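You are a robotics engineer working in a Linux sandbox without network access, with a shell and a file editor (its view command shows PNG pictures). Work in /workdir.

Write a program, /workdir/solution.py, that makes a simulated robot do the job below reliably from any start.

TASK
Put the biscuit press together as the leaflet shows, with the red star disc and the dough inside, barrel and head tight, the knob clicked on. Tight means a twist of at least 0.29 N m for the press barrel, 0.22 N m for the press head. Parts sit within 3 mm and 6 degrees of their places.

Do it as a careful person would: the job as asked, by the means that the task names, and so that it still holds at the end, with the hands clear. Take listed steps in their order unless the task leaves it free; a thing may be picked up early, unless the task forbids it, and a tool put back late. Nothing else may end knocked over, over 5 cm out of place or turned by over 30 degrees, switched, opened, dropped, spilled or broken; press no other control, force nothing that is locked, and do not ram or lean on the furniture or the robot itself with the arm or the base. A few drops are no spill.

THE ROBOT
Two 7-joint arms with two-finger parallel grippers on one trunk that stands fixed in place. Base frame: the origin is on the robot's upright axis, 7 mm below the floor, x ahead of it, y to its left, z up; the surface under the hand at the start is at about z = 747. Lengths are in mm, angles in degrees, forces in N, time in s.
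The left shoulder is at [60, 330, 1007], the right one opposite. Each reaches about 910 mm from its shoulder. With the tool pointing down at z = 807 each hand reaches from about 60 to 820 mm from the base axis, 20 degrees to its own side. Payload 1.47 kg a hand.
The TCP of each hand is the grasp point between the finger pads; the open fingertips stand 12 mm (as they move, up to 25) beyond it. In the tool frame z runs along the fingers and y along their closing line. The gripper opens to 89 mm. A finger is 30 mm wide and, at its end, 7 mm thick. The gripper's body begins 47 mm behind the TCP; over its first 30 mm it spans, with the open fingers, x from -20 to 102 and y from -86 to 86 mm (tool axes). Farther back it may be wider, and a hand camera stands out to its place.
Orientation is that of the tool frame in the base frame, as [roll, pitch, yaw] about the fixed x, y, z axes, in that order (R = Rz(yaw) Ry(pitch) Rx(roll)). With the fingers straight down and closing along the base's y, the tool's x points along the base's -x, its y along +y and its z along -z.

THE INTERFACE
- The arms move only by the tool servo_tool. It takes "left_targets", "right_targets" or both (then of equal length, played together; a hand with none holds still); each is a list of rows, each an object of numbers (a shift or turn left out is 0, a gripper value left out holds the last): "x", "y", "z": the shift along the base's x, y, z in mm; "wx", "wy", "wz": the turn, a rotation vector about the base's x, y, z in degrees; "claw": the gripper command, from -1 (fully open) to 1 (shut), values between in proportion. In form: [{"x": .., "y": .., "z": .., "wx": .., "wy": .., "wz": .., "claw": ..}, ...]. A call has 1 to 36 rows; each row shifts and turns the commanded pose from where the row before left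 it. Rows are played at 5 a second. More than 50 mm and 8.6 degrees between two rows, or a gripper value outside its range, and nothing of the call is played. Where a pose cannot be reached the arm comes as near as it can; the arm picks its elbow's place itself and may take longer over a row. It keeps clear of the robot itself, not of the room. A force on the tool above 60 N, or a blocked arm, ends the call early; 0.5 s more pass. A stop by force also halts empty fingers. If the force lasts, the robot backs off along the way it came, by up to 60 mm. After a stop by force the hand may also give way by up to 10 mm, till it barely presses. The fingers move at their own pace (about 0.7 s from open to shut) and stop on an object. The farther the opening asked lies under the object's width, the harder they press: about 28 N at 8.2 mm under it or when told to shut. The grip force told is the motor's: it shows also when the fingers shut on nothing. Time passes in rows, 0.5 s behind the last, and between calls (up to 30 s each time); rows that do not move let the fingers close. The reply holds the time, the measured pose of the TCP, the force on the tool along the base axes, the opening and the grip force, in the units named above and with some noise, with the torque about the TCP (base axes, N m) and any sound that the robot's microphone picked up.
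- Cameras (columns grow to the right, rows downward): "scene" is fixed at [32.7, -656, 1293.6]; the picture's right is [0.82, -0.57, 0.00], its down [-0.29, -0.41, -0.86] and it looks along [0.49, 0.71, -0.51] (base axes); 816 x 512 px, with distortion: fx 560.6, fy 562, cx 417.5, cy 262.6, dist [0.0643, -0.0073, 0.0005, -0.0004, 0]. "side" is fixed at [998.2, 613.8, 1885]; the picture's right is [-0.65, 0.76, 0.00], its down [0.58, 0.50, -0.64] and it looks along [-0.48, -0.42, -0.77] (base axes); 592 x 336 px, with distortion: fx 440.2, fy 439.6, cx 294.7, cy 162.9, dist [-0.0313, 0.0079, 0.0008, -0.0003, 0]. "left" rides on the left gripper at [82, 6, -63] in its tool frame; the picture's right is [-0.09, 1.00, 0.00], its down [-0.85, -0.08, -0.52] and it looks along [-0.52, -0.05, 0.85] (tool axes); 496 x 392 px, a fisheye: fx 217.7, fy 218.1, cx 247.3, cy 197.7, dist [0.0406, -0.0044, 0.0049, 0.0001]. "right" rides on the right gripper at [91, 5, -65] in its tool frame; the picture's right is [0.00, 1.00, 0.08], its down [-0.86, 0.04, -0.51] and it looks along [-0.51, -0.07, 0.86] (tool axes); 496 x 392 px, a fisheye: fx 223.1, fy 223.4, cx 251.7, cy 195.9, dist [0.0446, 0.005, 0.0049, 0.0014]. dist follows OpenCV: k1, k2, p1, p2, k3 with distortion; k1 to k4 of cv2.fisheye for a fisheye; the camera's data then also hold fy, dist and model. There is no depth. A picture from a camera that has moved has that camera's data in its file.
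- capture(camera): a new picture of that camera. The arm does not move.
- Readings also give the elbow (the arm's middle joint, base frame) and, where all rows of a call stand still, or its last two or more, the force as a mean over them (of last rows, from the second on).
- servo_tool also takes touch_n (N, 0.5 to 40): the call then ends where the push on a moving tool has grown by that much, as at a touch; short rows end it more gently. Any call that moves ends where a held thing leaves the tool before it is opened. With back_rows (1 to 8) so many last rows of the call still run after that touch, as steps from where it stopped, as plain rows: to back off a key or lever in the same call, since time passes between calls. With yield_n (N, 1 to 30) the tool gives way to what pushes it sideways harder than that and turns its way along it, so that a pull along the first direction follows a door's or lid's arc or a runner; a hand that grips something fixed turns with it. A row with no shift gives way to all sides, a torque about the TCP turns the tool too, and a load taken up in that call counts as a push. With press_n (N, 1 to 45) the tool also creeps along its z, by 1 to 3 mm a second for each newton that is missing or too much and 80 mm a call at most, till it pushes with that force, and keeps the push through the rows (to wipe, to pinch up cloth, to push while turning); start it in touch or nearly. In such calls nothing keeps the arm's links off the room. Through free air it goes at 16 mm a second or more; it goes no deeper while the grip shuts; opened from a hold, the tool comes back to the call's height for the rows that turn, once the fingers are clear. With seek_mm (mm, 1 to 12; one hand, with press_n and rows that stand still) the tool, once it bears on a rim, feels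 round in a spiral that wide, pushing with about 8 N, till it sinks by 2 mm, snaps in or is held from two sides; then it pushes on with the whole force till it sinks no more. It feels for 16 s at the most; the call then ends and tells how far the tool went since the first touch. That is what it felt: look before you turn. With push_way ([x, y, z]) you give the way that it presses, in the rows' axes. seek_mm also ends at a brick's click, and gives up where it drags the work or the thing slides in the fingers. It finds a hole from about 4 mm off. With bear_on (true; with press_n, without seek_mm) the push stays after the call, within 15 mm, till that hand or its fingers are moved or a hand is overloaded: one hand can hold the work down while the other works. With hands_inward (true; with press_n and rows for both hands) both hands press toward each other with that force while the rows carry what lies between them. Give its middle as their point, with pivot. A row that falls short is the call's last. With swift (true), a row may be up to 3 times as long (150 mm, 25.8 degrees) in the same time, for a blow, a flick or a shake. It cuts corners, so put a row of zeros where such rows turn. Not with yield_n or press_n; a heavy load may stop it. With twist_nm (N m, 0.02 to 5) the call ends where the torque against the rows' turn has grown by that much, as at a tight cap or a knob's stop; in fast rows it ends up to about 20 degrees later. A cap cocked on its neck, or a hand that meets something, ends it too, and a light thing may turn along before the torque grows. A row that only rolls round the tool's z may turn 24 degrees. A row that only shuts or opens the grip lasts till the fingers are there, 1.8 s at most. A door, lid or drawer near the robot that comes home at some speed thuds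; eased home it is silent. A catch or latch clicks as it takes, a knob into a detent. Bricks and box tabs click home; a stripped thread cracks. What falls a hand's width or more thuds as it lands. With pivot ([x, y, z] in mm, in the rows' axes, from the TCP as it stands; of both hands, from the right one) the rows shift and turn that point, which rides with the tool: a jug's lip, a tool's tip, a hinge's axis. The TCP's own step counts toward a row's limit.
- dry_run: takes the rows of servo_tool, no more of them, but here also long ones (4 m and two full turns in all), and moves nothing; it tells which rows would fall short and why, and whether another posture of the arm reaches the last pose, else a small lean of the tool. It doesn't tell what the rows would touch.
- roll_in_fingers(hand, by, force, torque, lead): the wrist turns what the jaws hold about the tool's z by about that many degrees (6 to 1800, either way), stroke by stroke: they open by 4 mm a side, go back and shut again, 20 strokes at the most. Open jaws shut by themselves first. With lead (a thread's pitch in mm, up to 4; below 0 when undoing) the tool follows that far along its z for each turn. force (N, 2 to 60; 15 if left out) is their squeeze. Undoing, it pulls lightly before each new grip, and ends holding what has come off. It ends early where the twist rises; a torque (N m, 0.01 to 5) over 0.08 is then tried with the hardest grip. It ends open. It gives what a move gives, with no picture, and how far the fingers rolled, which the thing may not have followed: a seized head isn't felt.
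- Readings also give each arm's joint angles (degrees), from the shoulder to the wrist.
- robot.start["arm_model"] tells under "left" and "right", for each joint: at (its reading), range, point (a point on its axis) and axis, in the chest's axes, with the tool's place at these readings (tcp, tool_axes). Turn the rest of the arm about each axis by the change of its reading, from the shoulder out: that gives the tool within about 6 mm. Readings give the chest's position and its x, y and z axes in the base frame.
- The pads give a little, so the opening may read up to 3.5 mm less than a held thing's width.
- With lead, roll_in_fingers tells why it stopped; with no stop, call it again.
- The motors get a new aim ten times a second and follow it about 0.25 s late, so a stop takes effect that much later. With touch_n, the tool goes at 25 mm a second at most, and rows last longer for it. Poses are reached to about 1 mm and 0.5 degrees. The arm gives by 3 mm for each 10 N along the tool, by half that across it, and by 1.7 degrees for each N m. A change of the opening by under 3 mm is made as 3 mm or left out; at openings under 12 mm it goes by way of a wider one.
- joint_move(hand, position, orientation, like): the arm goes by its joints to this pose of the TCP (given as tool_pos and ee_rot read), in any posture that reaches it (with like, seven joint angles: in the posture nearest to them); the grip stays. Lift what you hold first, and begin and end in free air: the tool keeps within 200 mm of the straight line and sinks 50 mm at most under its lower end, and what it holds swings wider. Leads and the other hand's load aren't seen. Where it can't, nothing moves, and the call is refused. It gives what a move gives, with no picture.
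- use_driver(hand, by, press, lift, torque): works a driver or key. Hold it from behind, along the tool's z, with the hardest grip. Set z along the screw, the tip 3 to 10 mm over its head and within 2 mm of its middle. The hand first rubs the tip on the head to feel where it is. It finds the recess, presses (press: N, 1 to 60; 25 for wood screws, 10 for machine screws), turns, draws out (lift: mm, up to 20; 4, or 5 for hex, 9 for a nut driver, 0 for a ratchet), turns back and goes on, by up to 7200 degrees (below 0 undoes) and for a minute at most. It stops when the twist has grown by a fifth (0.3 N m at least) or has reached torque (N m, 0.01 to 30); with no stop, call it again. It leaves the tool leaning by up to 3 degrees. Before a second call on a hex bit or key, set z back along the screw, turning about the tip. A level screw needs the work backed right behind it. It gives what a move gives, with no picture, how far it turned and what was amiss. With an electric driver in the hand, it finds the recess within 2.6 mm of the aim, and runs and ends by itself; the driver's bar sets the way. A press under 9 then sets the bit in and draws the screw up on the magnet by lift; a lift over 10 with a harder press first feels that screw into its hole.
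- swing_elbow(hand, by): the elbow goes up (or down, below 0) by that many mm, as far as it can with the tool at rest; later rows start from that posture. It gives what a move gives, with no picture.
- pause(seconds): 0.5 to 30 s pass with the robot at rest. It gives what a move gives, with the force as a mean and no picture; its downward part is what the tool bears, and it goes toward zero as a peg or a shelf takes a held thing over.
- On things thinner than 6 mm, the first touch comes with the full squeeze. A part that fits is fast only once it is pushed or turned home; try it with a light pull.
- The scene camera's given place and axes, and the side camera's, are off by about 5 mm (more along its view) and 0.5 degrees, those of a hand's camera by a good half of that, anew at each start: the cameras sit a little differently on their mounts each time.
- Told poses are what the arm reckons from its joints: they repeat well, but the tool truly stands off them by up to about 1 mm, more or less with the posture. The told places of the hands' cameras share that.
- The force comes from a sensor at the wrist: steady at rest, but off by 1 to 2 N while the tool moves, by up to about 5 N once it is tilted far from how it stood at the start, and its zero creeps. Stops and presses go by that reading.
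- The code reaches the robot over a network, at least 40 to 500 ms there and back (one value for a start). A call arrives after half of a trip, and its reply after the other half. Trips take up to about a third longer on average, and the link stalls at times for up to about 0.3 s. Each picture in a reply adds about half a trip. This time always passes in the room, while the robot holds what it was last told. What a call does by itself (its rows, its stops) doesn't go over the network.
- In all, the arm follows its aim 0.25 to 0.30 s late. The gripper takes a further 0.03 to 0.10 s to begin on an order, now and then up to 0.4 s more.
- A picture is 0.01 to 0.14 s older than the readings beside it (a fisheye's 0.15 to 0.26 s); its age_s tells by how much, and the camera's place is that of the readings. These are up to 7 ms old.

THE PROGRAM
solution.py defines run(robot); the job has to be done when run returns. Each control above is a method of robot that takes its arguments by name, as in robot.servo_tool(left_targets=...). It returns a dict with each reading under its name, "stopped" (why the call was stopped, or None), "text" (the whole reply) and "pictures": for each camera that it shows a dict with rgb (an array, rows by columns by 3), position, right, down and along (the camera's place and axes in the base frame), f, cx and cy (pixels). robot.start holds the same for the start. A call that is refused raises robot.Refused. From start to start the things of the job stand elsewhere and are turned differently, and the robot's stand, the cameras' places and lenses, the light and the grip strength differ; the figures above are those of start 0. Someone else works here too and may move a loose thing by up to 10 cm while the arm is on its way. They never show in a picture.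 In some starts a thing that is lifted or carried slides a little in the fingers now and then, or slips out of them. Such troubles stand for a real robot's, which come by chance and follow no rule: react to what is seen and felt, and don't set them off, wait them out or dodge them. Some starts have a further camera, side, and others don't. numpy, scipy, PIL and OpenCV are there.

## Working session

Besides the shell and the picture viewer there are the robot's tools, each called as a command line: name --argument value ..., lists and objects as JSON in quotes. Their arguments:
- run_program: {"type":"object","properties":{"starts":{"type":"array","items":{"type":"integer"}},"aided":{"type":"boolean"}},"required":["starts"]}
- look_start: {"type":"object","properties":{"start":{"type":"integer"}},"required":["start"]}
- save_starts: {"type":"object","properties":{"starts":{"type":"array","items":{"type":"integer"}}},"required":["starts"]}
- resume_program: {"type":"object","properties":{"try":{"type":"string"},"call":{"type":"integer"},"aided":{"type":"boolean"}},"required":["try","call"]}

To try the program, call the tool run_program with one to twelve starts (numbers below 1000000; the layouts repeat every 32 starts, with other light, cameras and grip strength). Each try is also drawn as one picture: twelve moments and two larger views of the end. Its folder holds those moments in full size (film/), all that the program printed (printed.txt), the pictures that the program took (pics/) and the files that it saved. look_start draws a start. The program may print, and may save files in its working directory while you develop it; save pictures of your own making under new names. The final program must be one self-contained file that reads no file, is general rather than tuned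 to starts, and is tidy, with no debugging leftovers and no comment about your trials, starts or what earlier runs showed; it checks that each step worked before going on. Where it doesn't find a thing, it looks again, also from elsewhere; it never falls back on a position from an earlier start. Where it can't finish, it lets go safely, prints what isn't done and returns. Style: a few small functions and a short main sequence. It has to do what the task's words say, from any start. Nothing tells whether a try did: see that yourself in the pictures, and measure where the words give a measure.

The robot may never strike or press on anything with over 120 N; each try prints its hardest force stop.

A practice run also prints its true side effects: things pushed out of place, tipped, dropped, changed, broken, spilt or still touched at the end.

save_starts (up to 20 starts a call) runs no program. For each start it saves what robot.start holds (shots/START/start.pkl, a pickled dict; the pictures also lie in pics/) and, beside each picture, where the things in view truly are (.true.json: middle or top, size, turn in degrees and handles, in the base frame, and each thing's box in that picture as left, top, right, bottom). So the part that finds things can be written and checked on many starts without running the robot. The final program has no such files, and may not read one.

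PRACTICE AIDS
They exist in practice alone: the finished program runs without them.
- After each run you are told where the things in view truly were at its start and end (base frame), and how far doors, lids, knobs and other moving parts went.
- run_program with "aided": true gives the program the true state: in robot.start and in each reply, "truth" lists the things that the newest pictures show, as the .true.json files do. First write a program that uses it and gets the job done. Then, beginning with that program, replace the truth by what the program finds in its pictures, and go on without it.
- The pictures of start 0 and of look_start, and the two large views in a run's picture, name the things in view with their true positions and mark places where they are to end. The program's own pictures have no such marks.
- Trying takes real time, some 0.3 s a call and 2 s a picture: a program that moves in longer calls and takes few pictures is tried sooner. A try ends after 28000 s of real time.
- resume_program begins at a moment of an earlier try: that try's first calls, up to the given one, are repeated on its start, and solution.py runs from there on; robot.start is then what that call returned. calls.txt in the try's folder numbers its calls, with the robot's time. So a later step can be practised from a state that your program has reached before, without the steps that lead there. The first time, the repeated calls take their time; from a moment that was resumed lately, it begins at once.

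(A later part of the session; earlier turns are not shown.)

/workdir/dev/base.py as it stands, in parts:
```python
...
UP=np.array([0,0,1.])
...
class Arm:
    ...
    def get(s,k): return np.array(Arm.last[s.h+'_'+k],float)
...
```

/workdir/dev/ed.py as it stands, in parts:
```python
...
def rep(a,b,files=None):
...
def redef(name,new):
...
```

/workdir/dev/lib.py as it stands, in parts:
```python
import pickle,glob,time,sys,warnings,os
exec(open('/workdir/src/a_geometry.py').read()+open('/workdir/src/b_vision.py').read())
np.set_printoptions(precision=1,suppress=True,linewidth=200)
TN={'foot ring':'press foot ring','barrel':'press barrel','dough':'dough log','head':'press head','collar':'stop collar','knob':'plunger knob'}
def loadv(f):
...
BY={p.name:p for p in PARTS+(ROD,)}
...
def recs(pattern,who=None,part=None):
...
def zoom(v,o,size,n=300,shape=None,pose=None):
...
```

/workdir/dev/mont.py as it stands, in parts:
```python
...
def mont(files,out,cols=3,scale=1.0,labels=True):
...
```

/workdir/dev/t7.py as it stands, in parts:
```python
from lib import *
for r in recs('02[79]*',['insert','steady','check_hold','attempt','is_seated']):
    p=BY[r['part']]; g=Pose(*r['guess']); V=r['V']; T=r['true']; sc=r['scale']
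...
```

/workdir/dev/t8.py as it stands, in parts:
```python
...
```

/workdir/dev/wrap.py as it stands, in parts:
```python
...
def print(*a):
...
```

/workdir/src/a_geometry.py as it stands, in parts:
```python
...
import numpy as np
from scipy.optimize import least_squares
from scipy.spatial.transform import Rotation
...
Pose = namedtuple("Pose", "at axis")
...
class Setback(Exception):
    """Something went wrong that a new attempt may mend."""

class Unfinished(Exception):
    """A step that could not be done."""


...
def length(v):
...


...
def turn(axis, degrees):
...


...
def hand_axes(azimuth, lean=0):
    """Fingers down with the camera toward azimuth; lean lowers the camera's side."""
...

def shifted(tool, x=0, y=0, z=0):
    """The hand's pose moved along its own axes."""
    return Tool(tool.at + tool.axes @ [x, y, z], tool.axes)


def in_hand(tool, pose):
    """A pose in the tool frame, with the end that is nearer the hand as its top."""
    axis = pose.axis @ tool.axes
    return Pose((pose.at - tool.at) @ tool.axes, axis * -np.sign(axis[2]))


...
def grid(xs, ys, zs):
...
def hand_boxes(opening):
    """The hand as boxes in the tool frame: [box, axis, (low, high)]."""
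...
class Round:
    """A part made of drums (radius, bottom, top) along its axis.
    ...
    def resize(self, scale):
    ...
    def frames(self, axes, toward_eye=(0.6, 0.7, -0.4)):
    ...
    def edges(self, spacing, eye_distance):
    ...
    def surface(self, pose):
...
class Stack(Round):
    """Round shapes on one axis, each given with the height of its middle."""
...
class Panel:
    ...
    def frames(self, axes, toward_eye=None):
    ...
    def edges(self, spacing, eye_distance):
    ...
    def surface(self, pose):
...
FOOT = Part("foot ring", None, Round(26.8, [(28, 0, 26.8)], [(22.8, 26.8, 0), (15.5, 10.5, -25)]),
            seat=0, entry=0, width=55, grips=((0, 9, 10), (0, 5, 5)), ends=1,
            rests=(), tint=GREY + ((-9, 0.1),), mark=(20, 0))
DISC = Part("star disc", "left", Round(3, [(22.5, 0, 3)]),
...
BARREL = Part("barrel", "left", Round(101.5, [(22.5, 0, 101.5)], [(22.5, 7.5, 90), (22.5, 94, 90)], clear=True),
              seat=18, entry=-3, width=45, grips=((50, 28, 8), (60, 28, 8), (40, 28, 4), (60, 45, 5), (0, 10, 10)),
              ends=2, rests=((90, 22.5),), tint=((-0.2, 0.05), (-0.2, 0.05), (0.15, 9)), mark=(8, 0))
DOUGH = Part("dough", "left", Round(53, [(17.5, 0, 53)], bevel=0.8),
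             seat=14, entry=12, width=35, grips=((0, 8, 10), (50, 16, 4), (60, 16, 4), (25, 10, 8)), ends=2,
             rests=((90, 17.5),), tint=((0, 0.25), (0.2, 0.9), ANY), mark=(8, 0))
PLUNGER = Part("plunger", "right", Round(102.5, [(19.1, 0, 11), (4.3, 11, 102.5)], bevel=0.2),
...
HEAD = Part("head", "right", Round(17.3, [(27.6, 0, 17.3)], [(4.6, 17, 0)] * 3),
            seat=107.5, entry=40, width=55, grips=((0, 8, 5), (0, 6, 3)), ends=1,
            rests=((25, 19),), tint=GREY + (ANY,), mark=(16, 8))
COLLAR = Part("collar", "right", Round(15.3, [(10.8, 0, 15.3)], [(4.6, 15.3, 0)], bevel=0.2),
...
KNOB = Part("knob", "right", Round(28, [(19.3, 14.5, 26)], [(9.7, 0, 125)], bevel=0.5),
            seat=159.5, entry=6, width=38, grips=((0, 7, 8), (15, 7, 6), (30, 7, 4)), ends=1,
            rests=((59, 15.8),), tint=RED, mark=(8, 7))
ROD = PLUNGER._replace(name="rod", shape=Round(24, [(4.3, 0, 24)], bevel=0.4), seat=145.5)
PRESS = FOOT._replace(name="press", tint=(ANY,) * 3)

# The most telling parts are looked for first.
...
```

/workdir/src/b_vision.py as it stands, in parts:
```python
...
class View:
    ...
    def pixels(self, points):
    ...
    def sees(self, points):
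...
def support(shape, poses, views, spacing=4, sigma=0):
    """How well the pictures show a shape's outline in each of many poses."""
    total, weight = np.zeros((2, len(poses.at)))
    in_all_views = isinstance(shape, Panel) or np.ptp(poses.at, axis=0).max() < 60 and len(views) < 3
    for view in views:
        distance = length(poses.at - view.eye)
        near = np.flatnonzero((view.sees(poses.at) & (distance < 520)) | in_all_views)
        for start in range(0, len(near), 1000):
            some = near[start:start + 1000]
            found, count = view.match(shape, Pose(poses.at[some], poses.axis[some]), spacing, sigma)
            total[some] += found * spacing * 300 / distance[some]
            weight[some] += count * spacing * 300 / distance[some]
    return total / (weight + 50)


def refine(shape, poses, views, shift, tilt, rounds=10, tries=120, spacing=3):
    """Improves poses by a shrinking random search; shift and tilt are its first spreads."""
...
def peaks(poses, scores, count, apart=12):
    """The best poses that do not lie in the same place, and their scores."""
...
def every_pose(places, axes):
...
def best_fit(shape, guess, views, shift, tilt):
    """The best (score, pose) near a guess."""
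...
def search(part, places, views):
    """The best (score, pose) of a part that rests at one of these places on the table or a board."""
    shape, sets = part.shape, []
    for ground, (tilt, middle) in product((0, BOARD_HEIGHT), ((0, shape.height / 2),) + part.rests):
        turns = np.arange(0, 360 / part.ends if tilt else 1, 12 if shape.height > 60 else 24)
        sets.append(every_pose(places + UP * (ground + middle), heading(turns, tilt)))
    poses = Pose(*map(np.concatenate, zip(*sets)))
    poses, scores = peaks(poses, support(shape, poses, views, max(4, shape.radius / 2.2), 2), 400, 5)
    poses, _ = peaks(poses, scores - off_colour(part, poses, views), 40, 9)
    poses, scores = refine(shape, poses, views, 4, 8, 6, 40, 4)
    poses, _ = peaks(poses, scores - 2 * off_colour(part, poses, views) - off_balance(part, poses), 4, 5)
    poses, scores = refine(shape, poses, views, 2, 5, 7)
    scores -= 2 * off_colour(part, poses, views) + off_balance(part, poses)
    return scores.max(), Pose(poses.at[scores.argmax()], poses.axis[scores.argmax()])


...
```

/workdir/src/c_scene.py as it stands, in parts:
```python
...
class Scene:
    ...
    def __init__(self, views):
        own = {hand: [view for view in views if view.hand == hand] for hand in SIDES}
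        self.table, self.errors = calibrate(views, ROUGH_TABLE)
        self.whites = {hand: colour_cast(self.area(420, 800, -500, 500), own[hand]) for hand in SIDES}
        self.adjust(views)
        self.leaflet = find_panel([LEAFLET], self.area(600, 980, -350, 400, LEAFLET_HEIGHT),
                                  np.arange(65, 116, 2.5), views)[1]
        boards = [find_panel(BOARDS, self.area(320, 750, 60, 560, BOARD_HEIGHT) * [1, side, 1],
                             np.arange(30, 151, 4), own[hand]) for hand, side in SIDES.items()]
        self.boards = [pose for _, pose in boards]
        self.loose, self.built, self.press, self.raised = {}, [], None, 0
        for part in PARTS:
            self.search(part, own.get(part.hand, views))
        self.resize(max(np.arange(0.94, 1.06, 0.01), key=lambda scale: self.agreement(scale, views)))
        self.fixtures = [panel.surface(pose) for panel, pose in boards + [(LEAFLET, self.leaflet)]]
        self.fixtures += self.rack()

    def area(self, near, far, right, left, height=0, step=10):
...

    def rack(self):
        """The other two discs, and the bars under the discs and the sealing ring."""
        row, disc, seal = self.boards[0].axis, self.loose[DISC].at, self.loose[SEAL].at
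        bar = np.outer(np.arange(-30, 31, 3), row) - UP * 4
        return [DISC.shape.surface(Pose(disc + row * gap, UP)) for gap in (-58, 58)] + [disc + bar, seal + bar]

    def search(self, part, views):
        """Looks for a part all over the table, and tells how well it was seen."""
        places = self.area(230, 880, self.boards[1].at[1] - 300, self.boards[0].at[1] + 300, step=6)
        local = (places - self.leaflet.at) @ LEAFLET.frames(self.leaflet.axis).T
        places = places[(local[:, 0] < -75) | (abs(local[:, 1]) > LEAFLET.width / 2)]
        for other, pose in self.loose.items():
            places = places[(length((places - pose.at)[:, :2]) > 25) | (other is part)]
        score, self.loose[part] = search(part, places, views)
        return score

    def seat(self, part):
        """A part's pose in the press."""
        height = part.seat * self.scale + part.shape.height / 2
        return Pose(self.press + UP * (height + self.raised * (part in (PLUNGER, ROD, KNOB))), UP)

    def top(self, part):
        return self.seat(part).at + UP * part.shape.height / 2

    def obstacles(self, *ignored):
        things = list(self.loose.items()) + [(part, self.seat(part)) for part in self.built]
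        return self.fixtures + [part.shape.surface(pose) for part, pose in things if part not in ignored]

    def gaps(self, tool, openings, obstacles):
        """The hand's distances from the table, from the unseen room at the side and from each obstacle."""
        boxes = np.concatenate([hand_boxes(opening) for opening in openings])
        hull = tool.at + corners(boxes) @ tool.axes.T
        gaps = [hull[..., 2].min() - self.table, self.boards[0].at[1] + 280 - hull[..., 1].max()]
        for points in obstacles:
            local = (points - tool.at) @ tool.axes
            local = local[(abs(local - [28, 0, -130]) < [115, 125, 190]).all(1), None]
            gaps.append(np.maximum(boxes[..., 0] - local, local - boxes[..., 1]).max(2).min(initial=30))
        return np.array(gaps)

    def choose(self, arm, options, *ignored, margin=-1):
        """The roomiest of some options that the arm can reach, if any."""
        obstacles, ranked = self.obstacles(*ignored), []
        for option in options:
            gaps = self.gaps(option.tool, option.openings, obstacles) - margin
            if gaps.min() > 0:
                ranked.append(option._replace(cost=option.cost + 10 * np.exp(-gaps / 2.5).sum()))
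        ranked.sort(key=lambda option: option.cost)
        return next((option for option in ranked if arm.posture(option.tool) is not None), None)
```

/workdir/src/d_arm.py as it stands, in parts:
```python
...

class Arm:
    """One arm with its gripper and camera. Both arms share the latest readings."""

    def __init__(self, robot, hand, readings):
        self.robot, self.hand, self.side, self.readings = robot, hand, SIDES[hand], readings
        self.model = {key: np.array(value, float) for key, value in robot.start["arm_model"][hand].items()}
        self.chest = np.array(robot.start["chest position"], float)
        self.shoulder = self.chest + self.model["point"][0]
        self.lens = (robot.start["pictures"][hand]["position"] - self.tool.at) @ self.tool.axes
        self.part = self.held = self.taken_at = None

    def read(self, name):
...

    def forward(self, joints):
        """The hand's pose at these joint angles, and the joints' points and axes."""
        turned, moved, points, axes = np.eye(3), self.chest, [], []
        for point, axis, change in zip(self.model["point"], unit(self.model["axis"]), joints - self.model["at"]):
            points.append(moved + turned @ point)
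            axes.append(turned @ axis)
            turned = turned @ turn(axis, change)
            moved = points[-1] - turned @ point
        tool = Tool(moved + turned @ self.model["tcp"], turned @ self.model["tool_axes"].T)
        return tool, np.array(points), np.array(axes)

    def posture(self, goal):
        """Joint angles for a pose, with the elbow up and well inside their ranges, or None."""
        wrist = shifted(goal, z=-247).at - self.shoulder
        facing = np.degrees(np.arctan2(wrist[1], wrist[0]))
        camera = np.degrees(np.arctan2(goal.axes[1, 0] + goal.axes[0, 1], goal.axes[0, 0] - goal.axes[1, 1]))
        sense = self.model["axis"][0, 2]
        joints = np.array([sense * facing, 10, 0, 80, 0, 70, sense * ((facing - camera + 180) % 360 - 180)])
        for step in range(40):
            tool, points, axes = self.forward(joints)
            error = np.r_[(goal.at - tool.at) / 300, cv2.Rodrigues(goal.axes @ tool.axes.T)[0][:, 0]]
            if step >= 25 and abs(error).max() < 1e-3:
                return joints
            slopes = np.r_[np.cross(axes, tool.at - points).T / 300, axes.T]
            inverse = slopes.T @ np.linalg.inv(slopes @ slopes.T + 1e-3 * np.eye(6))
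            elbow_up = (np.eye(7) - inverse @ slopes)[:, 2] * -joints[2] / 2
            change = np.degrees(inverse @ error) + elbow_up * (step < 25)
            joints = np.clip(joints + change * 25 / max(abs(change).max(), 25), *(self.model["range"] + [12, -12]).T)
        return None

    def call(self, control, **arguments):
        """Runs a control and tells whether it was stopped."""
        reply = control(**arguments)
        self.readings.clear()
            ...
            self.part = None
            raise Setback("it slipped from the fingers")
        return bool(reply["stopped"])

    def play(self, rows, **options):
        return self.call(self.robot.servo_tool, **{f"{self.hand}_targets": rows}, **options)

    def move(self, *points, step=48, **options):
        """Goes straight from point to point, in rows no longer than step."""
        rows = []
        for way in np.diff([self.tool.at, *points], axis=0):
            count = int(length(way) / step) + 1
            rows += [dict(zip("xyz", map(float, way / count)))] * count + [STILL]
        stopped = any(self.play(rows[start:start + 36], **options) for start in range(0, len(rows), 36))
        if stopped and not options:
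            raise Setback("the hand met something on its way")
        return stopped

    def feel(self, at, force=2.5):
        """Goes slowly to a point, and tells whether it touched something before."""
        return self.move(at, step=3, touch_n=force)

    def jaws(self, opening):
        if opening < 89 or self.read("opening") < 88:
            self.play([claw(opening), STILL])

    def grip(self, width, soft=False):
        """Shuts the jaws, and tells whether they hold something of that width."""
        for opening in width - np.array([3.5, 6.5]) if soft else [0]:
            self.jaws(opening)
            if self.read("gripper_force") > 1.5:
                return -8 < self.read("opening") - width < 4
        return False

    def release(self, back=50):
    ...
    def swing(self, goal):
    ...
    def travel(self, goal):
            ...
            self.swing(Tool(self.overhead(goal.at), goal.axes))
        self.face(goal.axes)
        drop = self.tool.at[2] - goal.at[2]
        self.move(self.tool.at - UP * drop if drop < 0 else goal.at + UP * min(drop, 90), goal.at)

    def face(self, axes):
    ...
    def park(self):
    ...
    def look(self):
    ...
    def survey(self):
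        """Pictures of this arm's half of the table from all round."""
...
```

```bash
cd /workdir/dev && cat >> t8.py <<'E'
    if r['n'] in (364,184,284,136,316,179):
        im=v.picture['rgb'][:,:,::-1].copy(); im=cv2.resize(im,None,fx=1.25,fy=1.25)
        for P,c in ((T,(0,255,0)),(poses.at[o[0]],(0,0,255))):
            F=sh.frames(UP,v.eye-P); eye=F@(v.eye-P); E=sh.edges(5,length(eye[:2])+1)
            at,al,f,s=E.transpose(1,0,2); seen=((eye-at)*f).sum(1)>=0; seen|=((eye-at)*s).sum(1)>=0
            Q=P+at[seen]@F; Q=Q[v.sees(Q)]
            for x,y in zip(*v.pixels(Q)): cv2.circle(im,(int(x*1.25+.6),int(y*1.25+.6)),1,c,-1)
        globals().setdefault('ims',[]).append(im)
mont(ims,'/workdir/v/s.png',3)
E
OMP_NUM_THREADS=1 python3 t8.py >/dev/null
```

```text
(no output)
```

View /workdir/v/s.png

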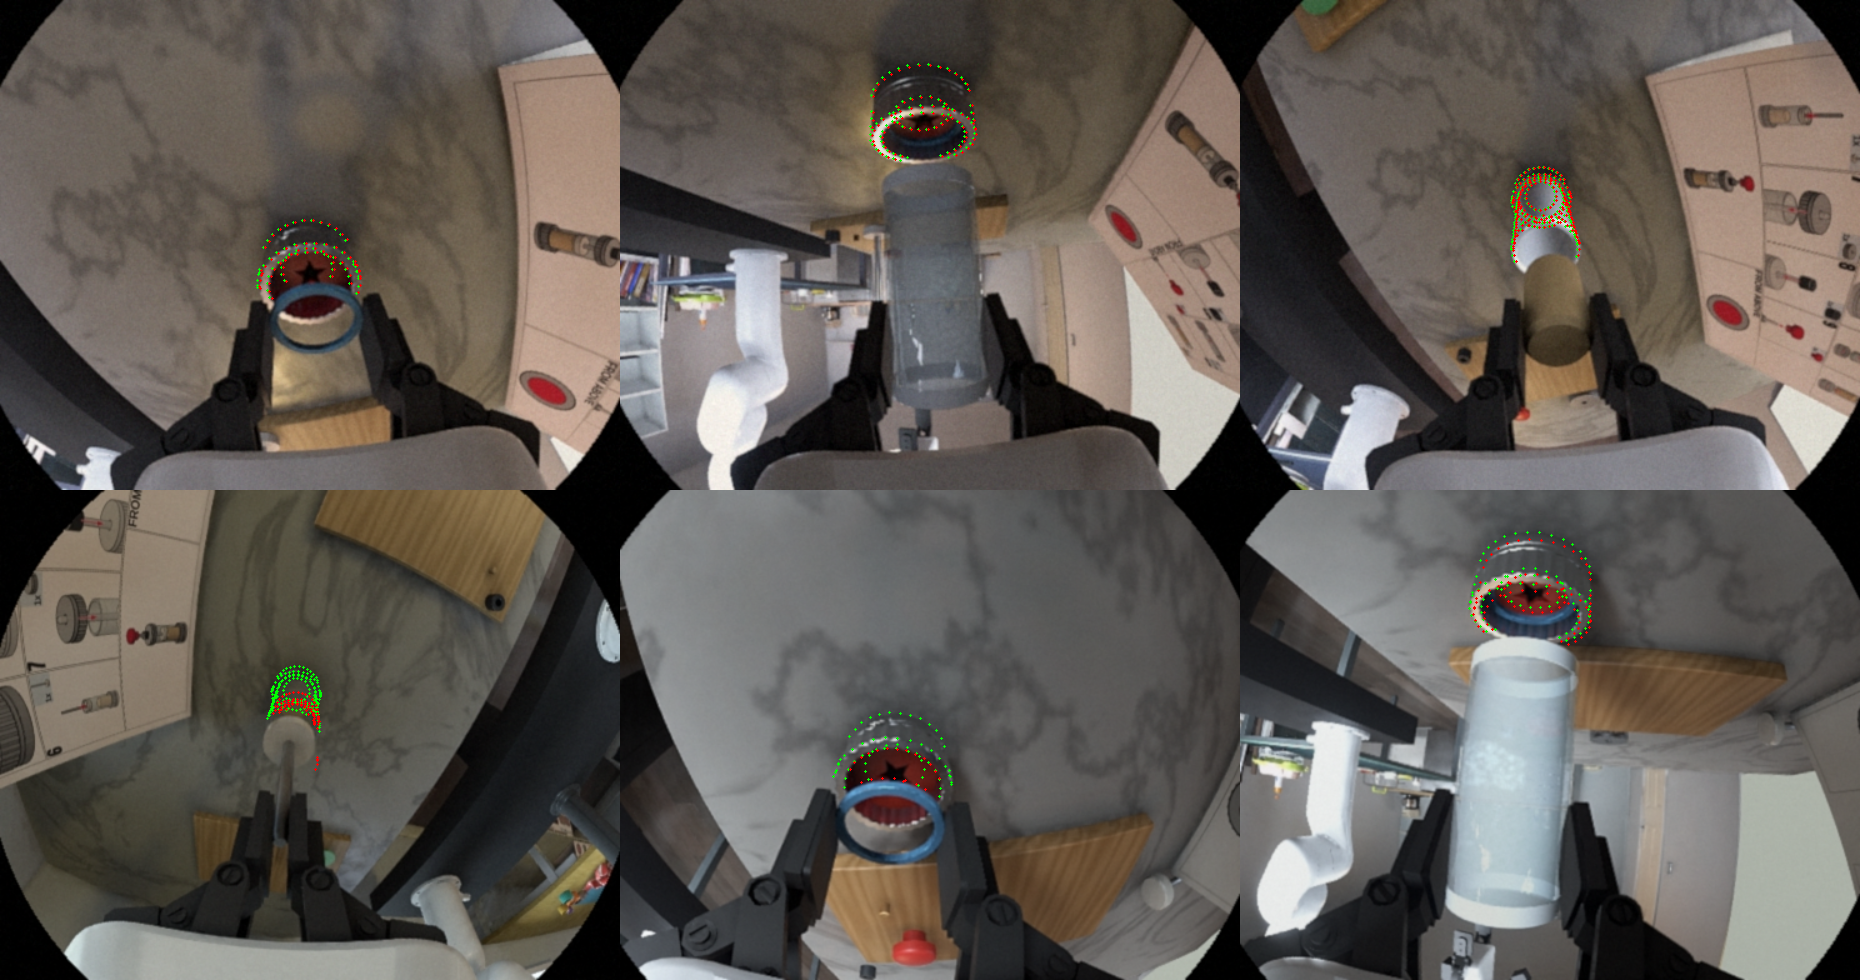

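```bash
cd /workdir/dev && cat > t8.py <<'E'
from lib import *
exec(open('/workdir/src/b_vision.py').read().replace('isinstance(shape, Panel)','isinstance(shape, (Panel, Stack))').replace('weight + 50','weight + 250'))
def stack(names,scale,lift={}):
    return Stack([(BY[n].shape,BY[n].seat*scale+BY[n].shape.height/2+lift.get(n,0)) for n in names])
def locate(shape,press,views,zs):
    steps=np.arange(-111,112,3.)
    poses=every_pose(press+grid(steps,steps,[0]),[UP])
    t=time.time()
    sc=support(shape,poses,views,5,1)
    poses,_=peaks(poses,sc,6,5)
    poses,sc=refine(shape,poses,views,[1.5,1.5,zs],0,7,60)
    return poses,sc,time.time()-t
for r in recs('029_*',['insert','is_seated','colour','steady','attempt']):
    if r['tilt']>10 and r['tilt']<170: continue
    lift={'barrel':6} if r['who'] in('steady','attempt') or (r['who']=='is_seated' and r['part']=='barrel') else {}
    sh=stack(['foot ring']+['barrel']*(r['part'] in('barrel','dough','plunger') or r['who']=='steady')+['rod']*(r['part']=='plunger'),r['scale'],lift)
    T=np.r_[r['true'][:2],r['table']]
    out=[]
    for zs in (0,.7):
        poses,sc,t=locate(sh,T+[1.5,-1,0],r['V'],zs); o=np.argsort(-sc)
        far=[s for p,s in zip(poses.at,sc) if length(p-poses.at[o[0]])>4]
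        out+=[poses.at[o[0]]-T,'%.2f %.2f'%(sc[o[0]],max(far+[0]))]
    print(r['run'],r['n'],r['who'],r['part'],*out)
E
OMP_NUM_THREADS=1 python3 t8.py
```

```text
029_start12 65 is_seated foot ring [ 0.5 -0.4  0. ] 0.56 0.00 [ 0.5 -0.7 -0.6] 0.57 0.00
029_start12 90 insert foot ring [ 0.5 -0.5  0. ] 0.63 0.00 [ 0.4 -0.7 -0.5] 0.63 0.00
029_start12 108 colour star disc [-0.3 -1.3  0. ] 0.50 0.31 [-0.2 -1.3 -1.2] 0.52 0.31
029_start12 133 insert foot ring [ 1.  -0.8  0. ] 0.56 0.31 [ 1.  -0.9 -0.1] 0.56 0.32
029_start12 151 colour sealing ring [ 0.2 -2.8  0. ] 0.49 0.35 [ 0.3 -2.7 -1.4] 0.51 0.35
029_start12 176 insert foot ring [ 0.3 -1.   0. ] 0.54 0.29 [ 0.4 -1.   0.1] 0.54 0.00
029_start12 192 is_seated barrel [ 0.7 -1.   0. ] 0.43 0.00 [ 0.8 -0.8  1.6] 0.45 0.00
029_start12 202 steady foot ring [ 0.5 -1.   0. ] 0.40 0.19 [-0.2  0.4  1.3] 0.42 0.22
029_start12 214 attempt barrel [ 0.8 -0.1  0. ] 0.38 0.15 [ 0.8  0.  -1.3] 0.38 0.16
029_start12 313 insert barrel [ 1.1 -0.9  0. ] 0.40 0.00 [ 1.1 -0.4  2.8] 0.44 0.00
029_start12 331 colour dough [ 0.8 -0.4  0. ] 0.52 0.19 [ 0.5 -0.3  1.2] 0.54 0.20
029_start12 361 insert barrel [ 1.9 -0.9  0. ] 0.19 0.18 [ 1.9 -0.7 -2.2] 0.19 0.00
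029_start12 375 is_seated plunger [ 0.  -0.1  0. ] 0.15 0.14 [ 0.  -0.3  0.4] 0.15 0.09
029_start32 87 is_seated foot ring [ 0.7 -0.4  0. ] 0.48 0.00 [ 0.8 -0.2  0.3] 0.48 0.00
029_start32 114 insert foot ring [ 0.4 -0.2  0. ] 0.50 0.00 [0.6 0.  0.5] 0.50 0.00
029_start32 132 colour star disc [-0.3 -0.6  0. ] 0.57 0.36 [-0.3 -0.6 -0. ] 0.57 0.36
029_start32 157 insert foot ring [0.6 0.1 0. ] 0.50 0.33 [0.6 0.2 0. ] 0.50 0.33
029_start32 175 colour sealing ring [-0.3 -0.6  0. ] 0.52 0.39 [-0.3 -0.6  0. ] 0.52 0.39
029_start32 199 insert foot ring [1.  0.3 0. ] 0.34 0.26 [ 1.1  0.2 -0.1] 0.35 0.27
029_start32 207 insert foot ring [-109.5 -112.     0. ] 0.00 0.00 [-109.5 -112.     0. ] 0.00 0.00
029_start32 215 insert foot ring [-109.5 -112.     0. ] 0.00 0.00 [-109.5 -112.     0. ] 0.00 0.00
029_start32 250 insert foot ring [1.3 0.7 0. ] 0.33 0.27 [ 1.   0.1 -0.7] 0.33 0.27
029_start32 285 insert foot ring [1.2 0.3 0. ] 0.34 0.26 [ 1.1 -0.2 -0.7] 0.34 0.26
029_start32 293 insert foot ring [-109.5 -112.     0. ] 0.00 0.00 [-109.5 -112.     0. ] 0.00 0.00
029_start35 112 is_seated foot ring [-0.   0.5  0. ] 0.58 0.00 [-0.1  0.3 -0.6] 0.59 0.00
029_start35 138 insert foot ring [0.1 0.6 0. ] 0.55 0.00 [ 0.   0.5 -0.6] 0.57 0.33
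029_start35 156 colour star disc [0.1 0.6 0. ] 0.51 0.35 [ 0.2  0.5 -0.7] 0.53 0.35
029_start35 181 insert foot ring [0.4 0.1 0. ] 0.49 0.33 [ 0.4 -0.2 -1. ] 0.51 0.33
029_start35 199 colour sealing ring [-0.6 -0.2  0. ] 0.47 0.37 [-0.6 -0.2 -1. ] 0.50 0.37
029_start35 224 insert foot ring [0.5 0.9 0. ] 0.35 0.25 [ 0.5  0.4 -0.4] 0.35 0.25
029_start35 281 insert foot ring [0.1 0.7 0. ] 0.40 0.26 [ 0.   0.4 -0.4] 0.41 0.27
029_start35 297 is_seated barrel [-0.3  0.6  0. ] 0.51 0.18 [-0.3  0.6  0.1] 0.51 0.19
029_start35 307 steady foot ring [ 0.6 -0.1  0. ] 0.44 0.28 [ 1.  -1.  -1.5] 0.47 0.39
029_start35 319 attempt barrel [-0.3  0.4  0. ] 0.48 0.00 [-0.5  0.4 -2.3] 0.50 0.00
029_start35 403 insert barrel [-0.6  0.5  0. ] 0.47 0.00 [-0.7  0.6  0.8] 0.47 0.00
029_start35 420 colour dough [-1.3 -1.3  0. ] 0.50 0.00 [-1.3 -1.4  0.5] 0.51 0.00
```

```bash
cd /workdir/dev && cat > t9.py <<'E'
from lib import *
ims=[]
for r in recs('029_*',['check_hold'],['dough']):
    g=Pose(*r['guess'])
    for rad,h in ((17.5,53),(16.8,53),(16,53),(16,55),(15.5,53)):
        sh=Round(h,[(rad,0,h)],bevel=.8); sh.resize(r['scale'])
        s,p=best_fit(sh,g,r['V'],2.5,0)
        s2,p2=best_fit(sh,g,r['V'],[0.3,0.3,3],0)
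        print(r['run'],rad,h,'%.2f'%s,p.at-g.at,p.at-r['true'],'%.2f'%s2,p2.at-g.at)
    ims+=[zoom(r['V'][0],g.at,90,500),zoom(r['V'][0],g.at,90,500,DOUGH.shape,g)]
mont(ims,'/workdir/v/s.png',4)
E
OMP_NUM_THREADS=1 python3 t9.py
```

```text
029_start12 17.5 53 0.57 [ 1.2 -4.  -2.5] [ 0.1 -4.4 -2.6] 0.45 [ 0.5 -2.2 -0.9]
029_start12 16.8 53 0.60 [ 1.2 -2.1 -0.5] [ 0.1 -2.4 -0.6] 0.60 [ 1.5 -1.4 -0. ]
029_start12 16 53 0.64 [1.9 0.4 1.9] [0.8 0.1 1.9] 0.64 [1.9 0.  1.5]
029_start12 16 55 0.66 [ 1.4 -1.6 -0. ] [ 0.3 -2.  -0.1] 0.65 [ 1.5 -1.2  0.5]
029_start12 15.5 53 0.66 [2.3 1.9 3.6] [1.2 1.6 3.5] 0.61 [1.4 0.1 2.4]
029_start35 17.5 53 0.66 [-0.1 -2.9 -2.8] [-0.6 -2.9 -2.6] 0.64 [ 0.1 -2.3 -2.3]
029_start35 16.8 53 0.68 [ 0.4 -1.1 -1.2] [-0.1 -1.1 -1. ] 0.68 [ 0.4 -1.2 -1.3]
029_start35 16 53 0.72 [0.9 0.9 0.9] [0.4 0.9 1.1] 0.72 [0.9 0.7 0.7]
029_start35 16 55 0.73 [ 0.4 -0.7 -1.2] [-0.1 -0.7 -1. ] 0.73 [ 0.4 -0.6 -1.1]
029_start35 15.5 53 0.75 [1.2 2.3 2.5] [0.7 2.3 2.7] 0.69 [0.7 1.2 1.4]
```

View /workdir/v/s.png

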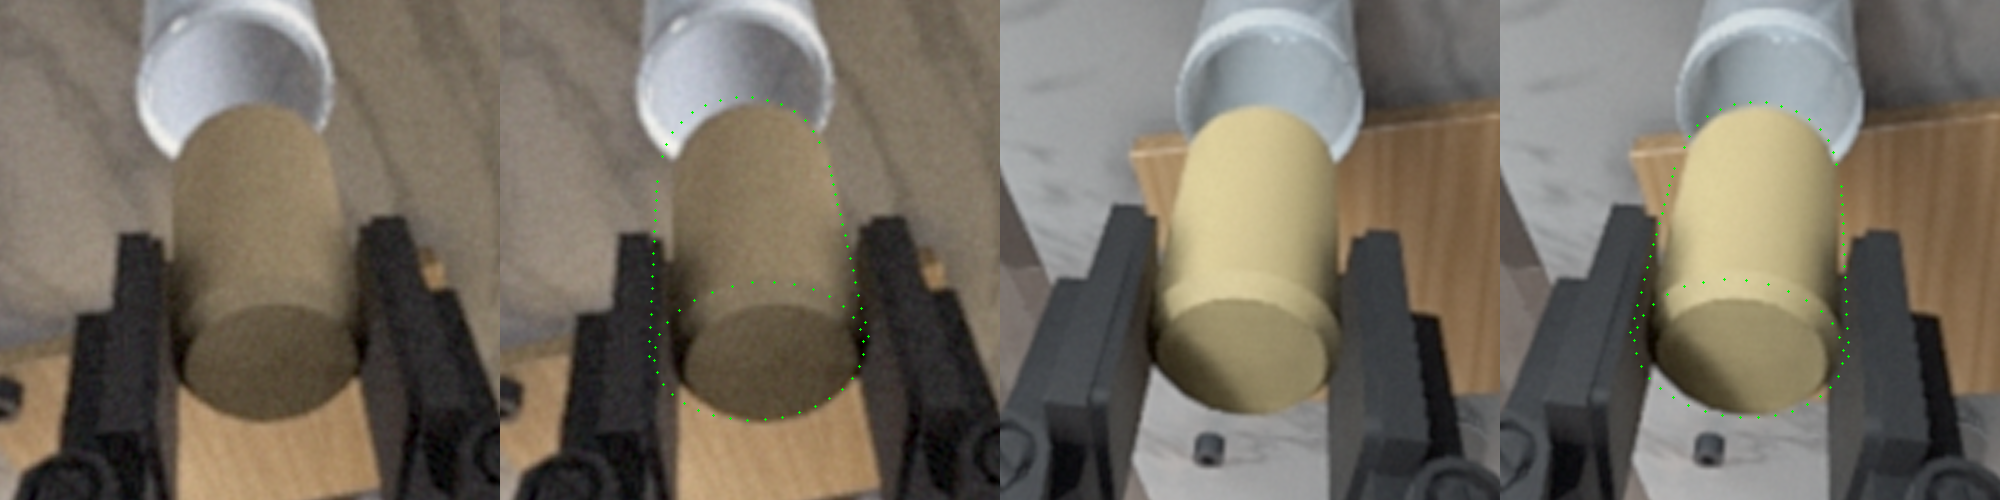

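```bash
cd /workdir/dev && cat > t9.py <<'E'
from lib import *
R=list(recs('029_*',['check_hold','pick'],['dough']))
for rad,h,c in product((16.4,16.8,17.2),(52.5,53.5),(2.5,3.2)):
    sh=Round(h,[(rad,c,h-c)],[(rad-c,0,180),(rad-c,h,0)]); S=[];E=[]
    for r in R:
        sh.resize(r['scale']); s,p=best_fit(sh,Pose(r['true'],UP),r['V'],1.5,0); S.append(s); E.append(p.at-r['true'])
    print(rad,h,c,'%.3f'%np.mean(S),*E)
E
OMP_NUM_THREADS=1 python3 t9.py; grep -h -o '"name": "dough log".\{0,200\}' -z ../shots/12/pics/*scene*.true.json | tr -d '\n ' | head -c 400
```

```text
16.4 52.5 2.5 0.778 [ 0.5 -2.7  2.5] [4.  2.3 7.7] [0.8 0.1 2.3] [ 0.8 -0.4  3.7] [3.2 2.  6.3] [0.7 1.1 2. ]
16.4 52.5 3.2 0.726 [ 0.7 -3.3  2.8] [4.4 2.8 8.8] [0.9 1.4 3.8] [ 1.6 -0.6  3.9] [3.5 2.2 7. ] [1.  2.3 3.4]
16.4 53.5 2.5 0.769 [ 0.6 -3.1  1.4] [3.5 1.7 6.2] [ 0.6 -0.6  1.3] [ 0.8 -0.4  3.3] [3.3 1.9 5.8] [0.3 0.3 0.9]
16.4 53.5 3.2 0.712 [ 0.6 -3.2  2.6] [4.5 2.9 8.6] [0.8 0.9 2.9] [ 1.4 -0.5  3.3] [3.3 2.  6.2] [0.3 1.1 1.6]
16.8 52.5 2.5 0.805 [ 1.  -1.4  2.4] [2.5 0.8 5.1] [ 0.4 -1.4  1. ] [ 0.8 -0.5  2.6] [2.  0.7 3.7] [ 0.4 -0.2  0.9]
16.8 52.5 3.2 0.764 [ 1.  -1.2  2. ] [3.1 1.3 6.3] [0.8 0.3 2.7] [ 0.8 -0.5  2. ] [2.5 1.3 5.1] [0.5 1.  2.2]
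16.8 53.5 2.5 0.802 [ 0.9 -1.5  2. ] [2.4 0.7 4.4] [ 0.5 -2.1  0. ] [ 0.8 -0.6  2.1] [1.8 0.6 3.1] [ 0.2 -0.7 -0.1]
16.8 53.5 3.2 0.760 [ 0.9 -1.3  1.3] [3.1 1.4 5.8] [ 0.7 -0.4  1.7] [ 0.8 -0.5  1.5] [2.4 1.2 4.5] [0.4 0.4 1.1]
17.2 52.5 2.5 0.824 [ 0.8 -1.4  2. ] [ 1.2 -0.5  2.5] [ 0.3 -2.5 -0.1] [ 0.6 -0.7  1.9] [ 0.7 -0.5  1.2] [ 0.2 -1.8 -0.5]
17.2 52.5 3.2 0.812 [ 0.9 -1.2  1.8] [ 1.7 -0.   3.8] [ 0.9 -0.7  1.8] [ 0.6 -0.6  1.5] [1.3 0.1 2.7] [ 0.2 -0.3  0.9]
17.2 53.5 2.5 0.827 [ 0.8 -1.4  1.5] [ 1.  -0.8  1.4] [ 0.1 -3.5 -1.3] [ 0.6 -0.7  1.4] [ 0.7 -0.5  0.8] [-0.  -2.2 -1.4]
17.2 53.5 3.2 0.812 [ 0.9 -1.2  1.3] [1.7 0.  3.3] [ 0.5 -1.8  0.5] [ 0.7 -0.7  1.2] [ 1.1 -0.1  1.9] [ 0.  -0.7  0.1]
"name":"doughlog","centre":[584.0,435.0,763.0],"size":[34.0,34.0,52.0],"yaw":63.0,"tilt":0,"foot_top_z":[737.0,789.0],"box":[328,122,345,146]},{"name":"plunger","centre":[395.0,-222.0,802.0],
```

```bash
cd /workdir/dev && cp -r ../src ../src_v1 && cat > p1.py <<'E'
from ed import *
rep('''Round(53, [(17.5, 0, 53)], bevel=0.8),''','''Round(53, [(17.3, 3, 50)], [(14.3, 0, 180), (14.3, 53, 0)]),''')
rep('''tint=((0, 0.25), (0.2, 0.9), ANY), mark=(8, 0))''','''tint=((0, 0.25), (0.2, 0.9), ANY), mark=(6, 18))''')
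rep('''            seat=0, entry=0, width=55, grips=((0, 9, 10), (0, 5, 5)), ends=1,
            rests=(), tint''','''            seat=0, entry=0, width=55, grips=((0, 9, 10), (0, 5, 5), (40, 8, 1)), ends=1,
            rests=((90, 28),), tint''')
rep('seat=18, entry=-3,','seat=18, entry=1.3,')
rep('''grips=((0, 8, 5), (0, 6, 3)), ends=1,
            rests=((25, 19),)''','''grips=((0, 8, 5), (0, 6, 3), (40, 8, 2)), ends=1,
            rests=((25, 19), (90, 27.6))''')
rep('seat=159.5, entry=6,','seat=159.5, entry=5,')
rep('''PRESS = FOOT._replace(name="press", tint=(ANY,) * 3)
''','''INNER = DISC, SEAL, DOUGH
''')
rep('''class Unfinished(''','''class Slipped(Setback):
    """The held part has left the fingers."""


class Unfinished(''')
rep('''def shifted(tool''','''def azimuth_of(axes):
    """How far a hand is turned about the vertical, whichever way it leans."""
    return np.degrees(np.arctan2(axes[1, 0] + axes[0, 1], axes[0, 0] - axes[1, 1]))


def between(start, end):
    """The rotation vector that takes one set of axes to another."""
    return Rotation.from_matrix(end @ start.T).as_rotvec(True)


def shifted(tool''')
rep('''def in_hand(''','''def raised(tool, rise):
    """The hand's pose moved up, and a little toward the middle of the table's near edge."""
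    return Tool(tool.at + np.array([-0.3, -0.3 * np.tanh(tool.at[1] / 300), 1]) * rise, tool.axes)


def in_hand(''')
rep('from scipy.optimize','from scipy.ndimage import maximum_filter1d\nfrom scipy.optimize')
# vision
rep('''isinstance(shape, Panel) or''','''isinstance(shape, (Panel, Stack)) or''')
rep('''    return total / (weight + 50)''','''    return total / (weight + (250 if isinstance(shape, Stack) else 50))''')
rep('''    """The best (score, pose) of a part that rests at one of these places on the table or a board."""
    shape, sets = part.shape, []
    for ground, (tilt, middle) in product((0, BOARD_HEIGHT), ((0, shape.height / 2),) + part.rests):''','''    """The best (score, pose) of a part that rests on one of these places."""
    shape, sets = part.shape, []
    for tilt, middle in ((0, shape.height / 2),) + part.rests:''')
rep('places + UP * (ground + middle)','places + UP * middle')
# scene
rep('''        self.loose, self.built, self.press, self.raised = {}, [], None, 0
''','''        self.loose, self.built, self.spares, self.press = {}, [], [], None
        self.lift = {BARREL: 6, HEAD: 7}  # how far parts stand over their seats for now
''')
redef('rack','''    def rack(self):
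        """The other two discs, and the bars under the discs and the sealing ring."""
        row, disc, seal = self.boards[0].axis, self.loose[DISC].at, self.loose[SEAL].at
        self.spares = [disc - row * 58, disc + row * 58]
        bar = np.outer(np.arange(-30, 31, 3), row) - UP * 4
        return [DISC.shape.surface(Pose(at, UP)) for at in self.spares] + [disc + bar, seal + bar]
''')
redef('search','''    def search(self, part, views):
        """Looks for a part on all free places of the table and the boards, and tells how well it was seen."""
        places = self.area(230, 880, self.boards[1].at[1] - 300, self.boards[0].at[1] + 300, step=6)
        local = (places - self.leaflet.at) @ LEAFLET.frames(self.leaflet.axis).T
        places = places[(local[:, 0] < -75) | (abs(local[:, 1]) > LEAFLET.width / 2)]
        taken = [pose.at for other, pose in self.loose.items() if other is not part] + self.spares
        for at in taken + [self.press] * bool(self.built and part not in INNER):
            places = places[length((places - at)[:, :2]) > 25]
        on_boards = [places[(abs((places - board.at) @ BOARDS[0].frames(board.axis).T) < [110, 150, 30]).all(1)]
                     + UP * BOARD_HEIGHT for board in self.boards]
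        score, self.loose[part] = search(part, np.concatenate([places] + on_boards), views)
        return score

    def locate(self, views, trust):
        """How well and where the pictures show the press; its last place has a head start of trust."""
        shown = [ROD if part is PLUNGER else part for part in self.built if part not in INNER]
        outline = Stack([(part.shape, self.seat(part).at[2] - self.table) for part in shown])
        steps = np.arange(-114, 115, 3)
        poses = every_pose(self.press + grid(steps, steps, [0]), [UP])
        poses, _ = peaks(poses, support(outline, poses, views, 5, 1) + trust * (length(poses.at - self.press) < 5), 6, 5)
        poses, scores = refine(outline, poses, views, [1.5, 1.5, 0], 0, 7, 60)
        best = np.argmax(scores + trust * (length(poses.at - self.press) < 5))
        return scores[best], poses.at[best]
''')
redef('seat','''    def seat(self, part):
        """A part's pose in the press."""
        return Pose(self.press + UP * (part.seat * self.scale + part.shape.height / 2 + self.lift.get(part, 0)), UP)
''')
rep('''    def gaps(self, tool, openings, obstacles):
        """The hand's distances from the table, from the unseen room at the side and from each obstacle."""
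        boxes = np.concatenate([hand_boxes(opening) for opening in openings])
''','''    def gaps(self, tool, boxes, obstacles):
        """The hand's distances from the table, from the unseen room at the side and from each obstacle."""
''')
rep('''(abs(local - [28, 0, -130]) < [115, 125, 190]).all(1), None]''','''((local > boxes.min((0, 2)) - 30) & (local < boxes.max((0, 2)) + 30)).all(1), None]''')
rep('''            gaps = self.gaps(option.tool, option.openings, obstacles) - margin
''','''            gaps = self.gaps(option.tool, np.concatenate(list(map(hand_boxes, option.openings))), obstacles) - margin
''')
rep('''    def choose(''','''    def rises(self, arm, tools):
        """How far each of some poses must be raised for the hand and its load to pass freely."""
        obstacles, boxes = self.obstacles(), arm.boxes()
        return [next((rise for rise in range(0, 200, 10) if self.gaps(raised(tool, rise), boxes, obstacles).min() > 18), 200)
                for tool in tools]

    def choose(''')
# arm
rep('''        self.part = self.held = self.taken_at = None
''','''        self.other = self.part = self.held = self.taken_at = None
''')
rep('''    def forward(''','''    def boxes(self):
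        """The hand and its load as boxes in the tool frame."""
        if not self.part:
            return hand_boxes(self.read("opening"))
        load = self.part.shape.surface(self.held)
        return np.r_[hand_boxes(self.read("opening")), [np.c_[load.min(0), load.max(0)]]]

    def bearing(self, tool):
        """The wrist's direction from the shoulder, and the hand's turn against it."""
        wrist = shifted(tool, z=-247).at - self.shoulder
        facing = np.degrees(np.arctan2(wrist[1], wrist[0]))
        return facing, (azimuth_of(tool.axes) - facing + 180) % 360 - 180

    def forward(''')
rep('''        wrist = shifted(goal, z=-247).at - self.shoulder
        facing = np.degrees(np.arctan2(wrist[1], wrist[0]))
        camera = np.degrees(np.arctan2(goal.axes[1, 0] + goal.axes[0, 1], goal.axes[0, 0] - goal.axes[1, 1]))
        sense = self.model["axis"][0, 2]
        joints = np.array([sense * facing, 10, 0, 80, 0, 70, sense * ((facing - camera + 180) % 360 - 180)])
''','''        facing, twist = np.multiply(self.bearing(goal), self.model["axis"][0, 2])
        joints = np.array([facing, 10, 0, 80, 0, 70, -twist])
''')
rep('''            raise Setback("it slipped from the fingers")''','''            raise Slipped("it slipped from the fingers")''')
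redef('play','''    def play(self, rows, **options):
        return any(self.call(self.robot.servo_tool, **{f"{self.hand}_targets": rows[start:start + 36]}, **options)
                   for start in range(0, len(rows), 36))
''')
redef('move','''    def move(self, *points, step=48, **options):
        """Goes straight from point to point, in rows no longer than step."""
        rows = []
        for way in np.diff([self.tool.at, *points], axis=0):
            rows += rows_for(way, np.zeros(3), step) + [STILL]
        stopped = self.play(rows, **options)
        if stopped and not options:
            raise Setback("the hand met something on its way")
        return stopped

    def follow(self, *tools):
        """Goes smoothly through some poses."""
        rows = []
        for start, end in zip((self.tool,) + tools, tools):
            rows += rows_for(end.at - start.at, between(start.axes, end.axes), 35)
        if self.play(rows + [STILL]):
            raise Setback("the hand met something on its way")

    def way_to(self, goal):
        """Poses on the straight line to a goal, turning round the side on which the wrist has room."""
        start = self.tool
        spin = sum(self.bearing(goal)) - sum(self.bearing(start))
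        lean = between(start.axes, turn(UP, -spin) @ goal.axes)
        count = int(max(length(goal.at - start.at) / 28, np.hypot(spin, length(lean)) / 7)) + 1
        return [Tool(start.at + (goal.at - start.at) * share, turn(UP, spin * share) @ turn(lean, share) @ start.axes)
                for share in np.linspace(0, 1, count + 1)]
''')
redef('face','')
rep('''        self.face(goal.axes)
''','''        if length(between(self.tool.axes, goal.axes)) > 0.4:
            self.follow(Tool(self.tool.at, goal.axes))
''')
rep('''class Arm:''','''def rows_for(shift, rotation, step):
    count = int(max(length(shift) / step, length(rotation) / 8.4)) + 1
    return [dict(zip(("x", "y", "z", "wx", "wy", "wz"), map(float, np.r_[shift, rotation] / count)))] * count


class Arm:''')
redef('survey','''    def survey(self, lowest=0):
        """Pictures of this arm's half of the table from all round."""
        views = []
        for x, y, height, azimuth, lean in SURVEY:
            axes = turn([0, 1, 0], lean) @ hand_axes(self.side * azimuth)
            self.swing(Tool(np.array([x, self.side * y, ROUGH_TABLE + max(height, lowest)], float), axes))
            views.append(self.look())
        self.park()
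        return views
''')
E
python3 p1.py && grep -n "def survey" -A12 ../src/*.py | head -40; grep -n "no room\|choose plan_grasp.*\|plunger" ../runs/029_start35/log.txt | tail -12 | cut -c1-200
```

```text
../src/d_arm.py:166:    def survey(self, lowest=0):
../src/d_arm.py-167-        """Pictures of this arm's half of the table from all round."""
../src/d_arm.py-168-        views = []
../src/d_arm.py-169-        for x, y, height, azimuth, lean in SURVEY:
../src/d_arm.py-170-            axes = turn([0, 1, 0], lean) @ hand_axes(self.side * azimuth)
../src/d_arm.py-171-            self.swing(Tool(np.array([x, self.side * y, ROUGH_TABLE + max(height, lowest)], float), axes))
../src/d_arm.py-172-            views.append(self.look())
../src/d_arm.py-173-        self.park()
../src/d_arm.py-174-        return views
../src/d_arm.py-175-
../src/d_arm.py-176-
--
../src/e_steps.py:366:def survey(arms):
../src/e_steps.py-367-    views = []
../src/e_steps.py-368-    arms["right"].park()
../src/e_steps.py-369-    for arm in arms.values():
../src/e_steps.py-370-        views += arm.survey()
../src/e_steps.py-371-        arm.park()
../src/e_steps.py-372-    return Scene(views)
../src/e_steps.py-373-
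../src/e_steps.py-374-
../src/e_steps.py-375-def run(robot):
../src/e_steps.py-376-    readings = dict(robot.start)
../src/e_steps.py-377-    arms = {hand: Arm(robot, hand, readings) for hand in SIDES}
../src/e_steps.py-378-    scene = survey(arms)
105: 432 726 PRINT fitting the plunger: there was no room to take it; trying again
107: 438 735   SEARCH plunger 2 0.87 [ 795.4 -180.5  752.9] [ 3.4 -0.5  6.9] tilt 91/99
108: 438 735 PRINT fitting the plunger: there was no room to take it; trying again
110: 444 744   SEARCH plunger 2 0.83 [ 792.7 -178.7  747.8] [0.7 1.3 1.8] tilt 100/99
111: 444 744 PRINT fitting the plunger: there was no room to take it; trying again
113: 450 752   SEARCH plunger 2 0.84 [ 794.6 -177.6  744.6] [ 2.6  2.4 -1.4] tilt 95/99
114: 450 752 PRINT fitting the plunger: there was no room to take it; trying again
116: 456 761   SEARCH plunger 2 0.81 [ 792.5 -178.1  746.4] [0.5 1.9 0.4] tilt 100/99
117: 456 761 PRINT fitting the plunger: there was no room to take it; trying again
119: 462 770   SEARCH plunger 2 0.89 [ 795.4 -178.3  746.7] [3.4 1.7 0.7] tilt 91/99
120: 462 770 PRINT fitting the plunger: there was no room to take it; trying again
121: 462 770 Traceback (most recent call last): | File "solution.py", line 1190, in run | File "solution.py", line 1108, in run | File "solution.py", line 906, in fit | File "solution.py", line 893, i
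```

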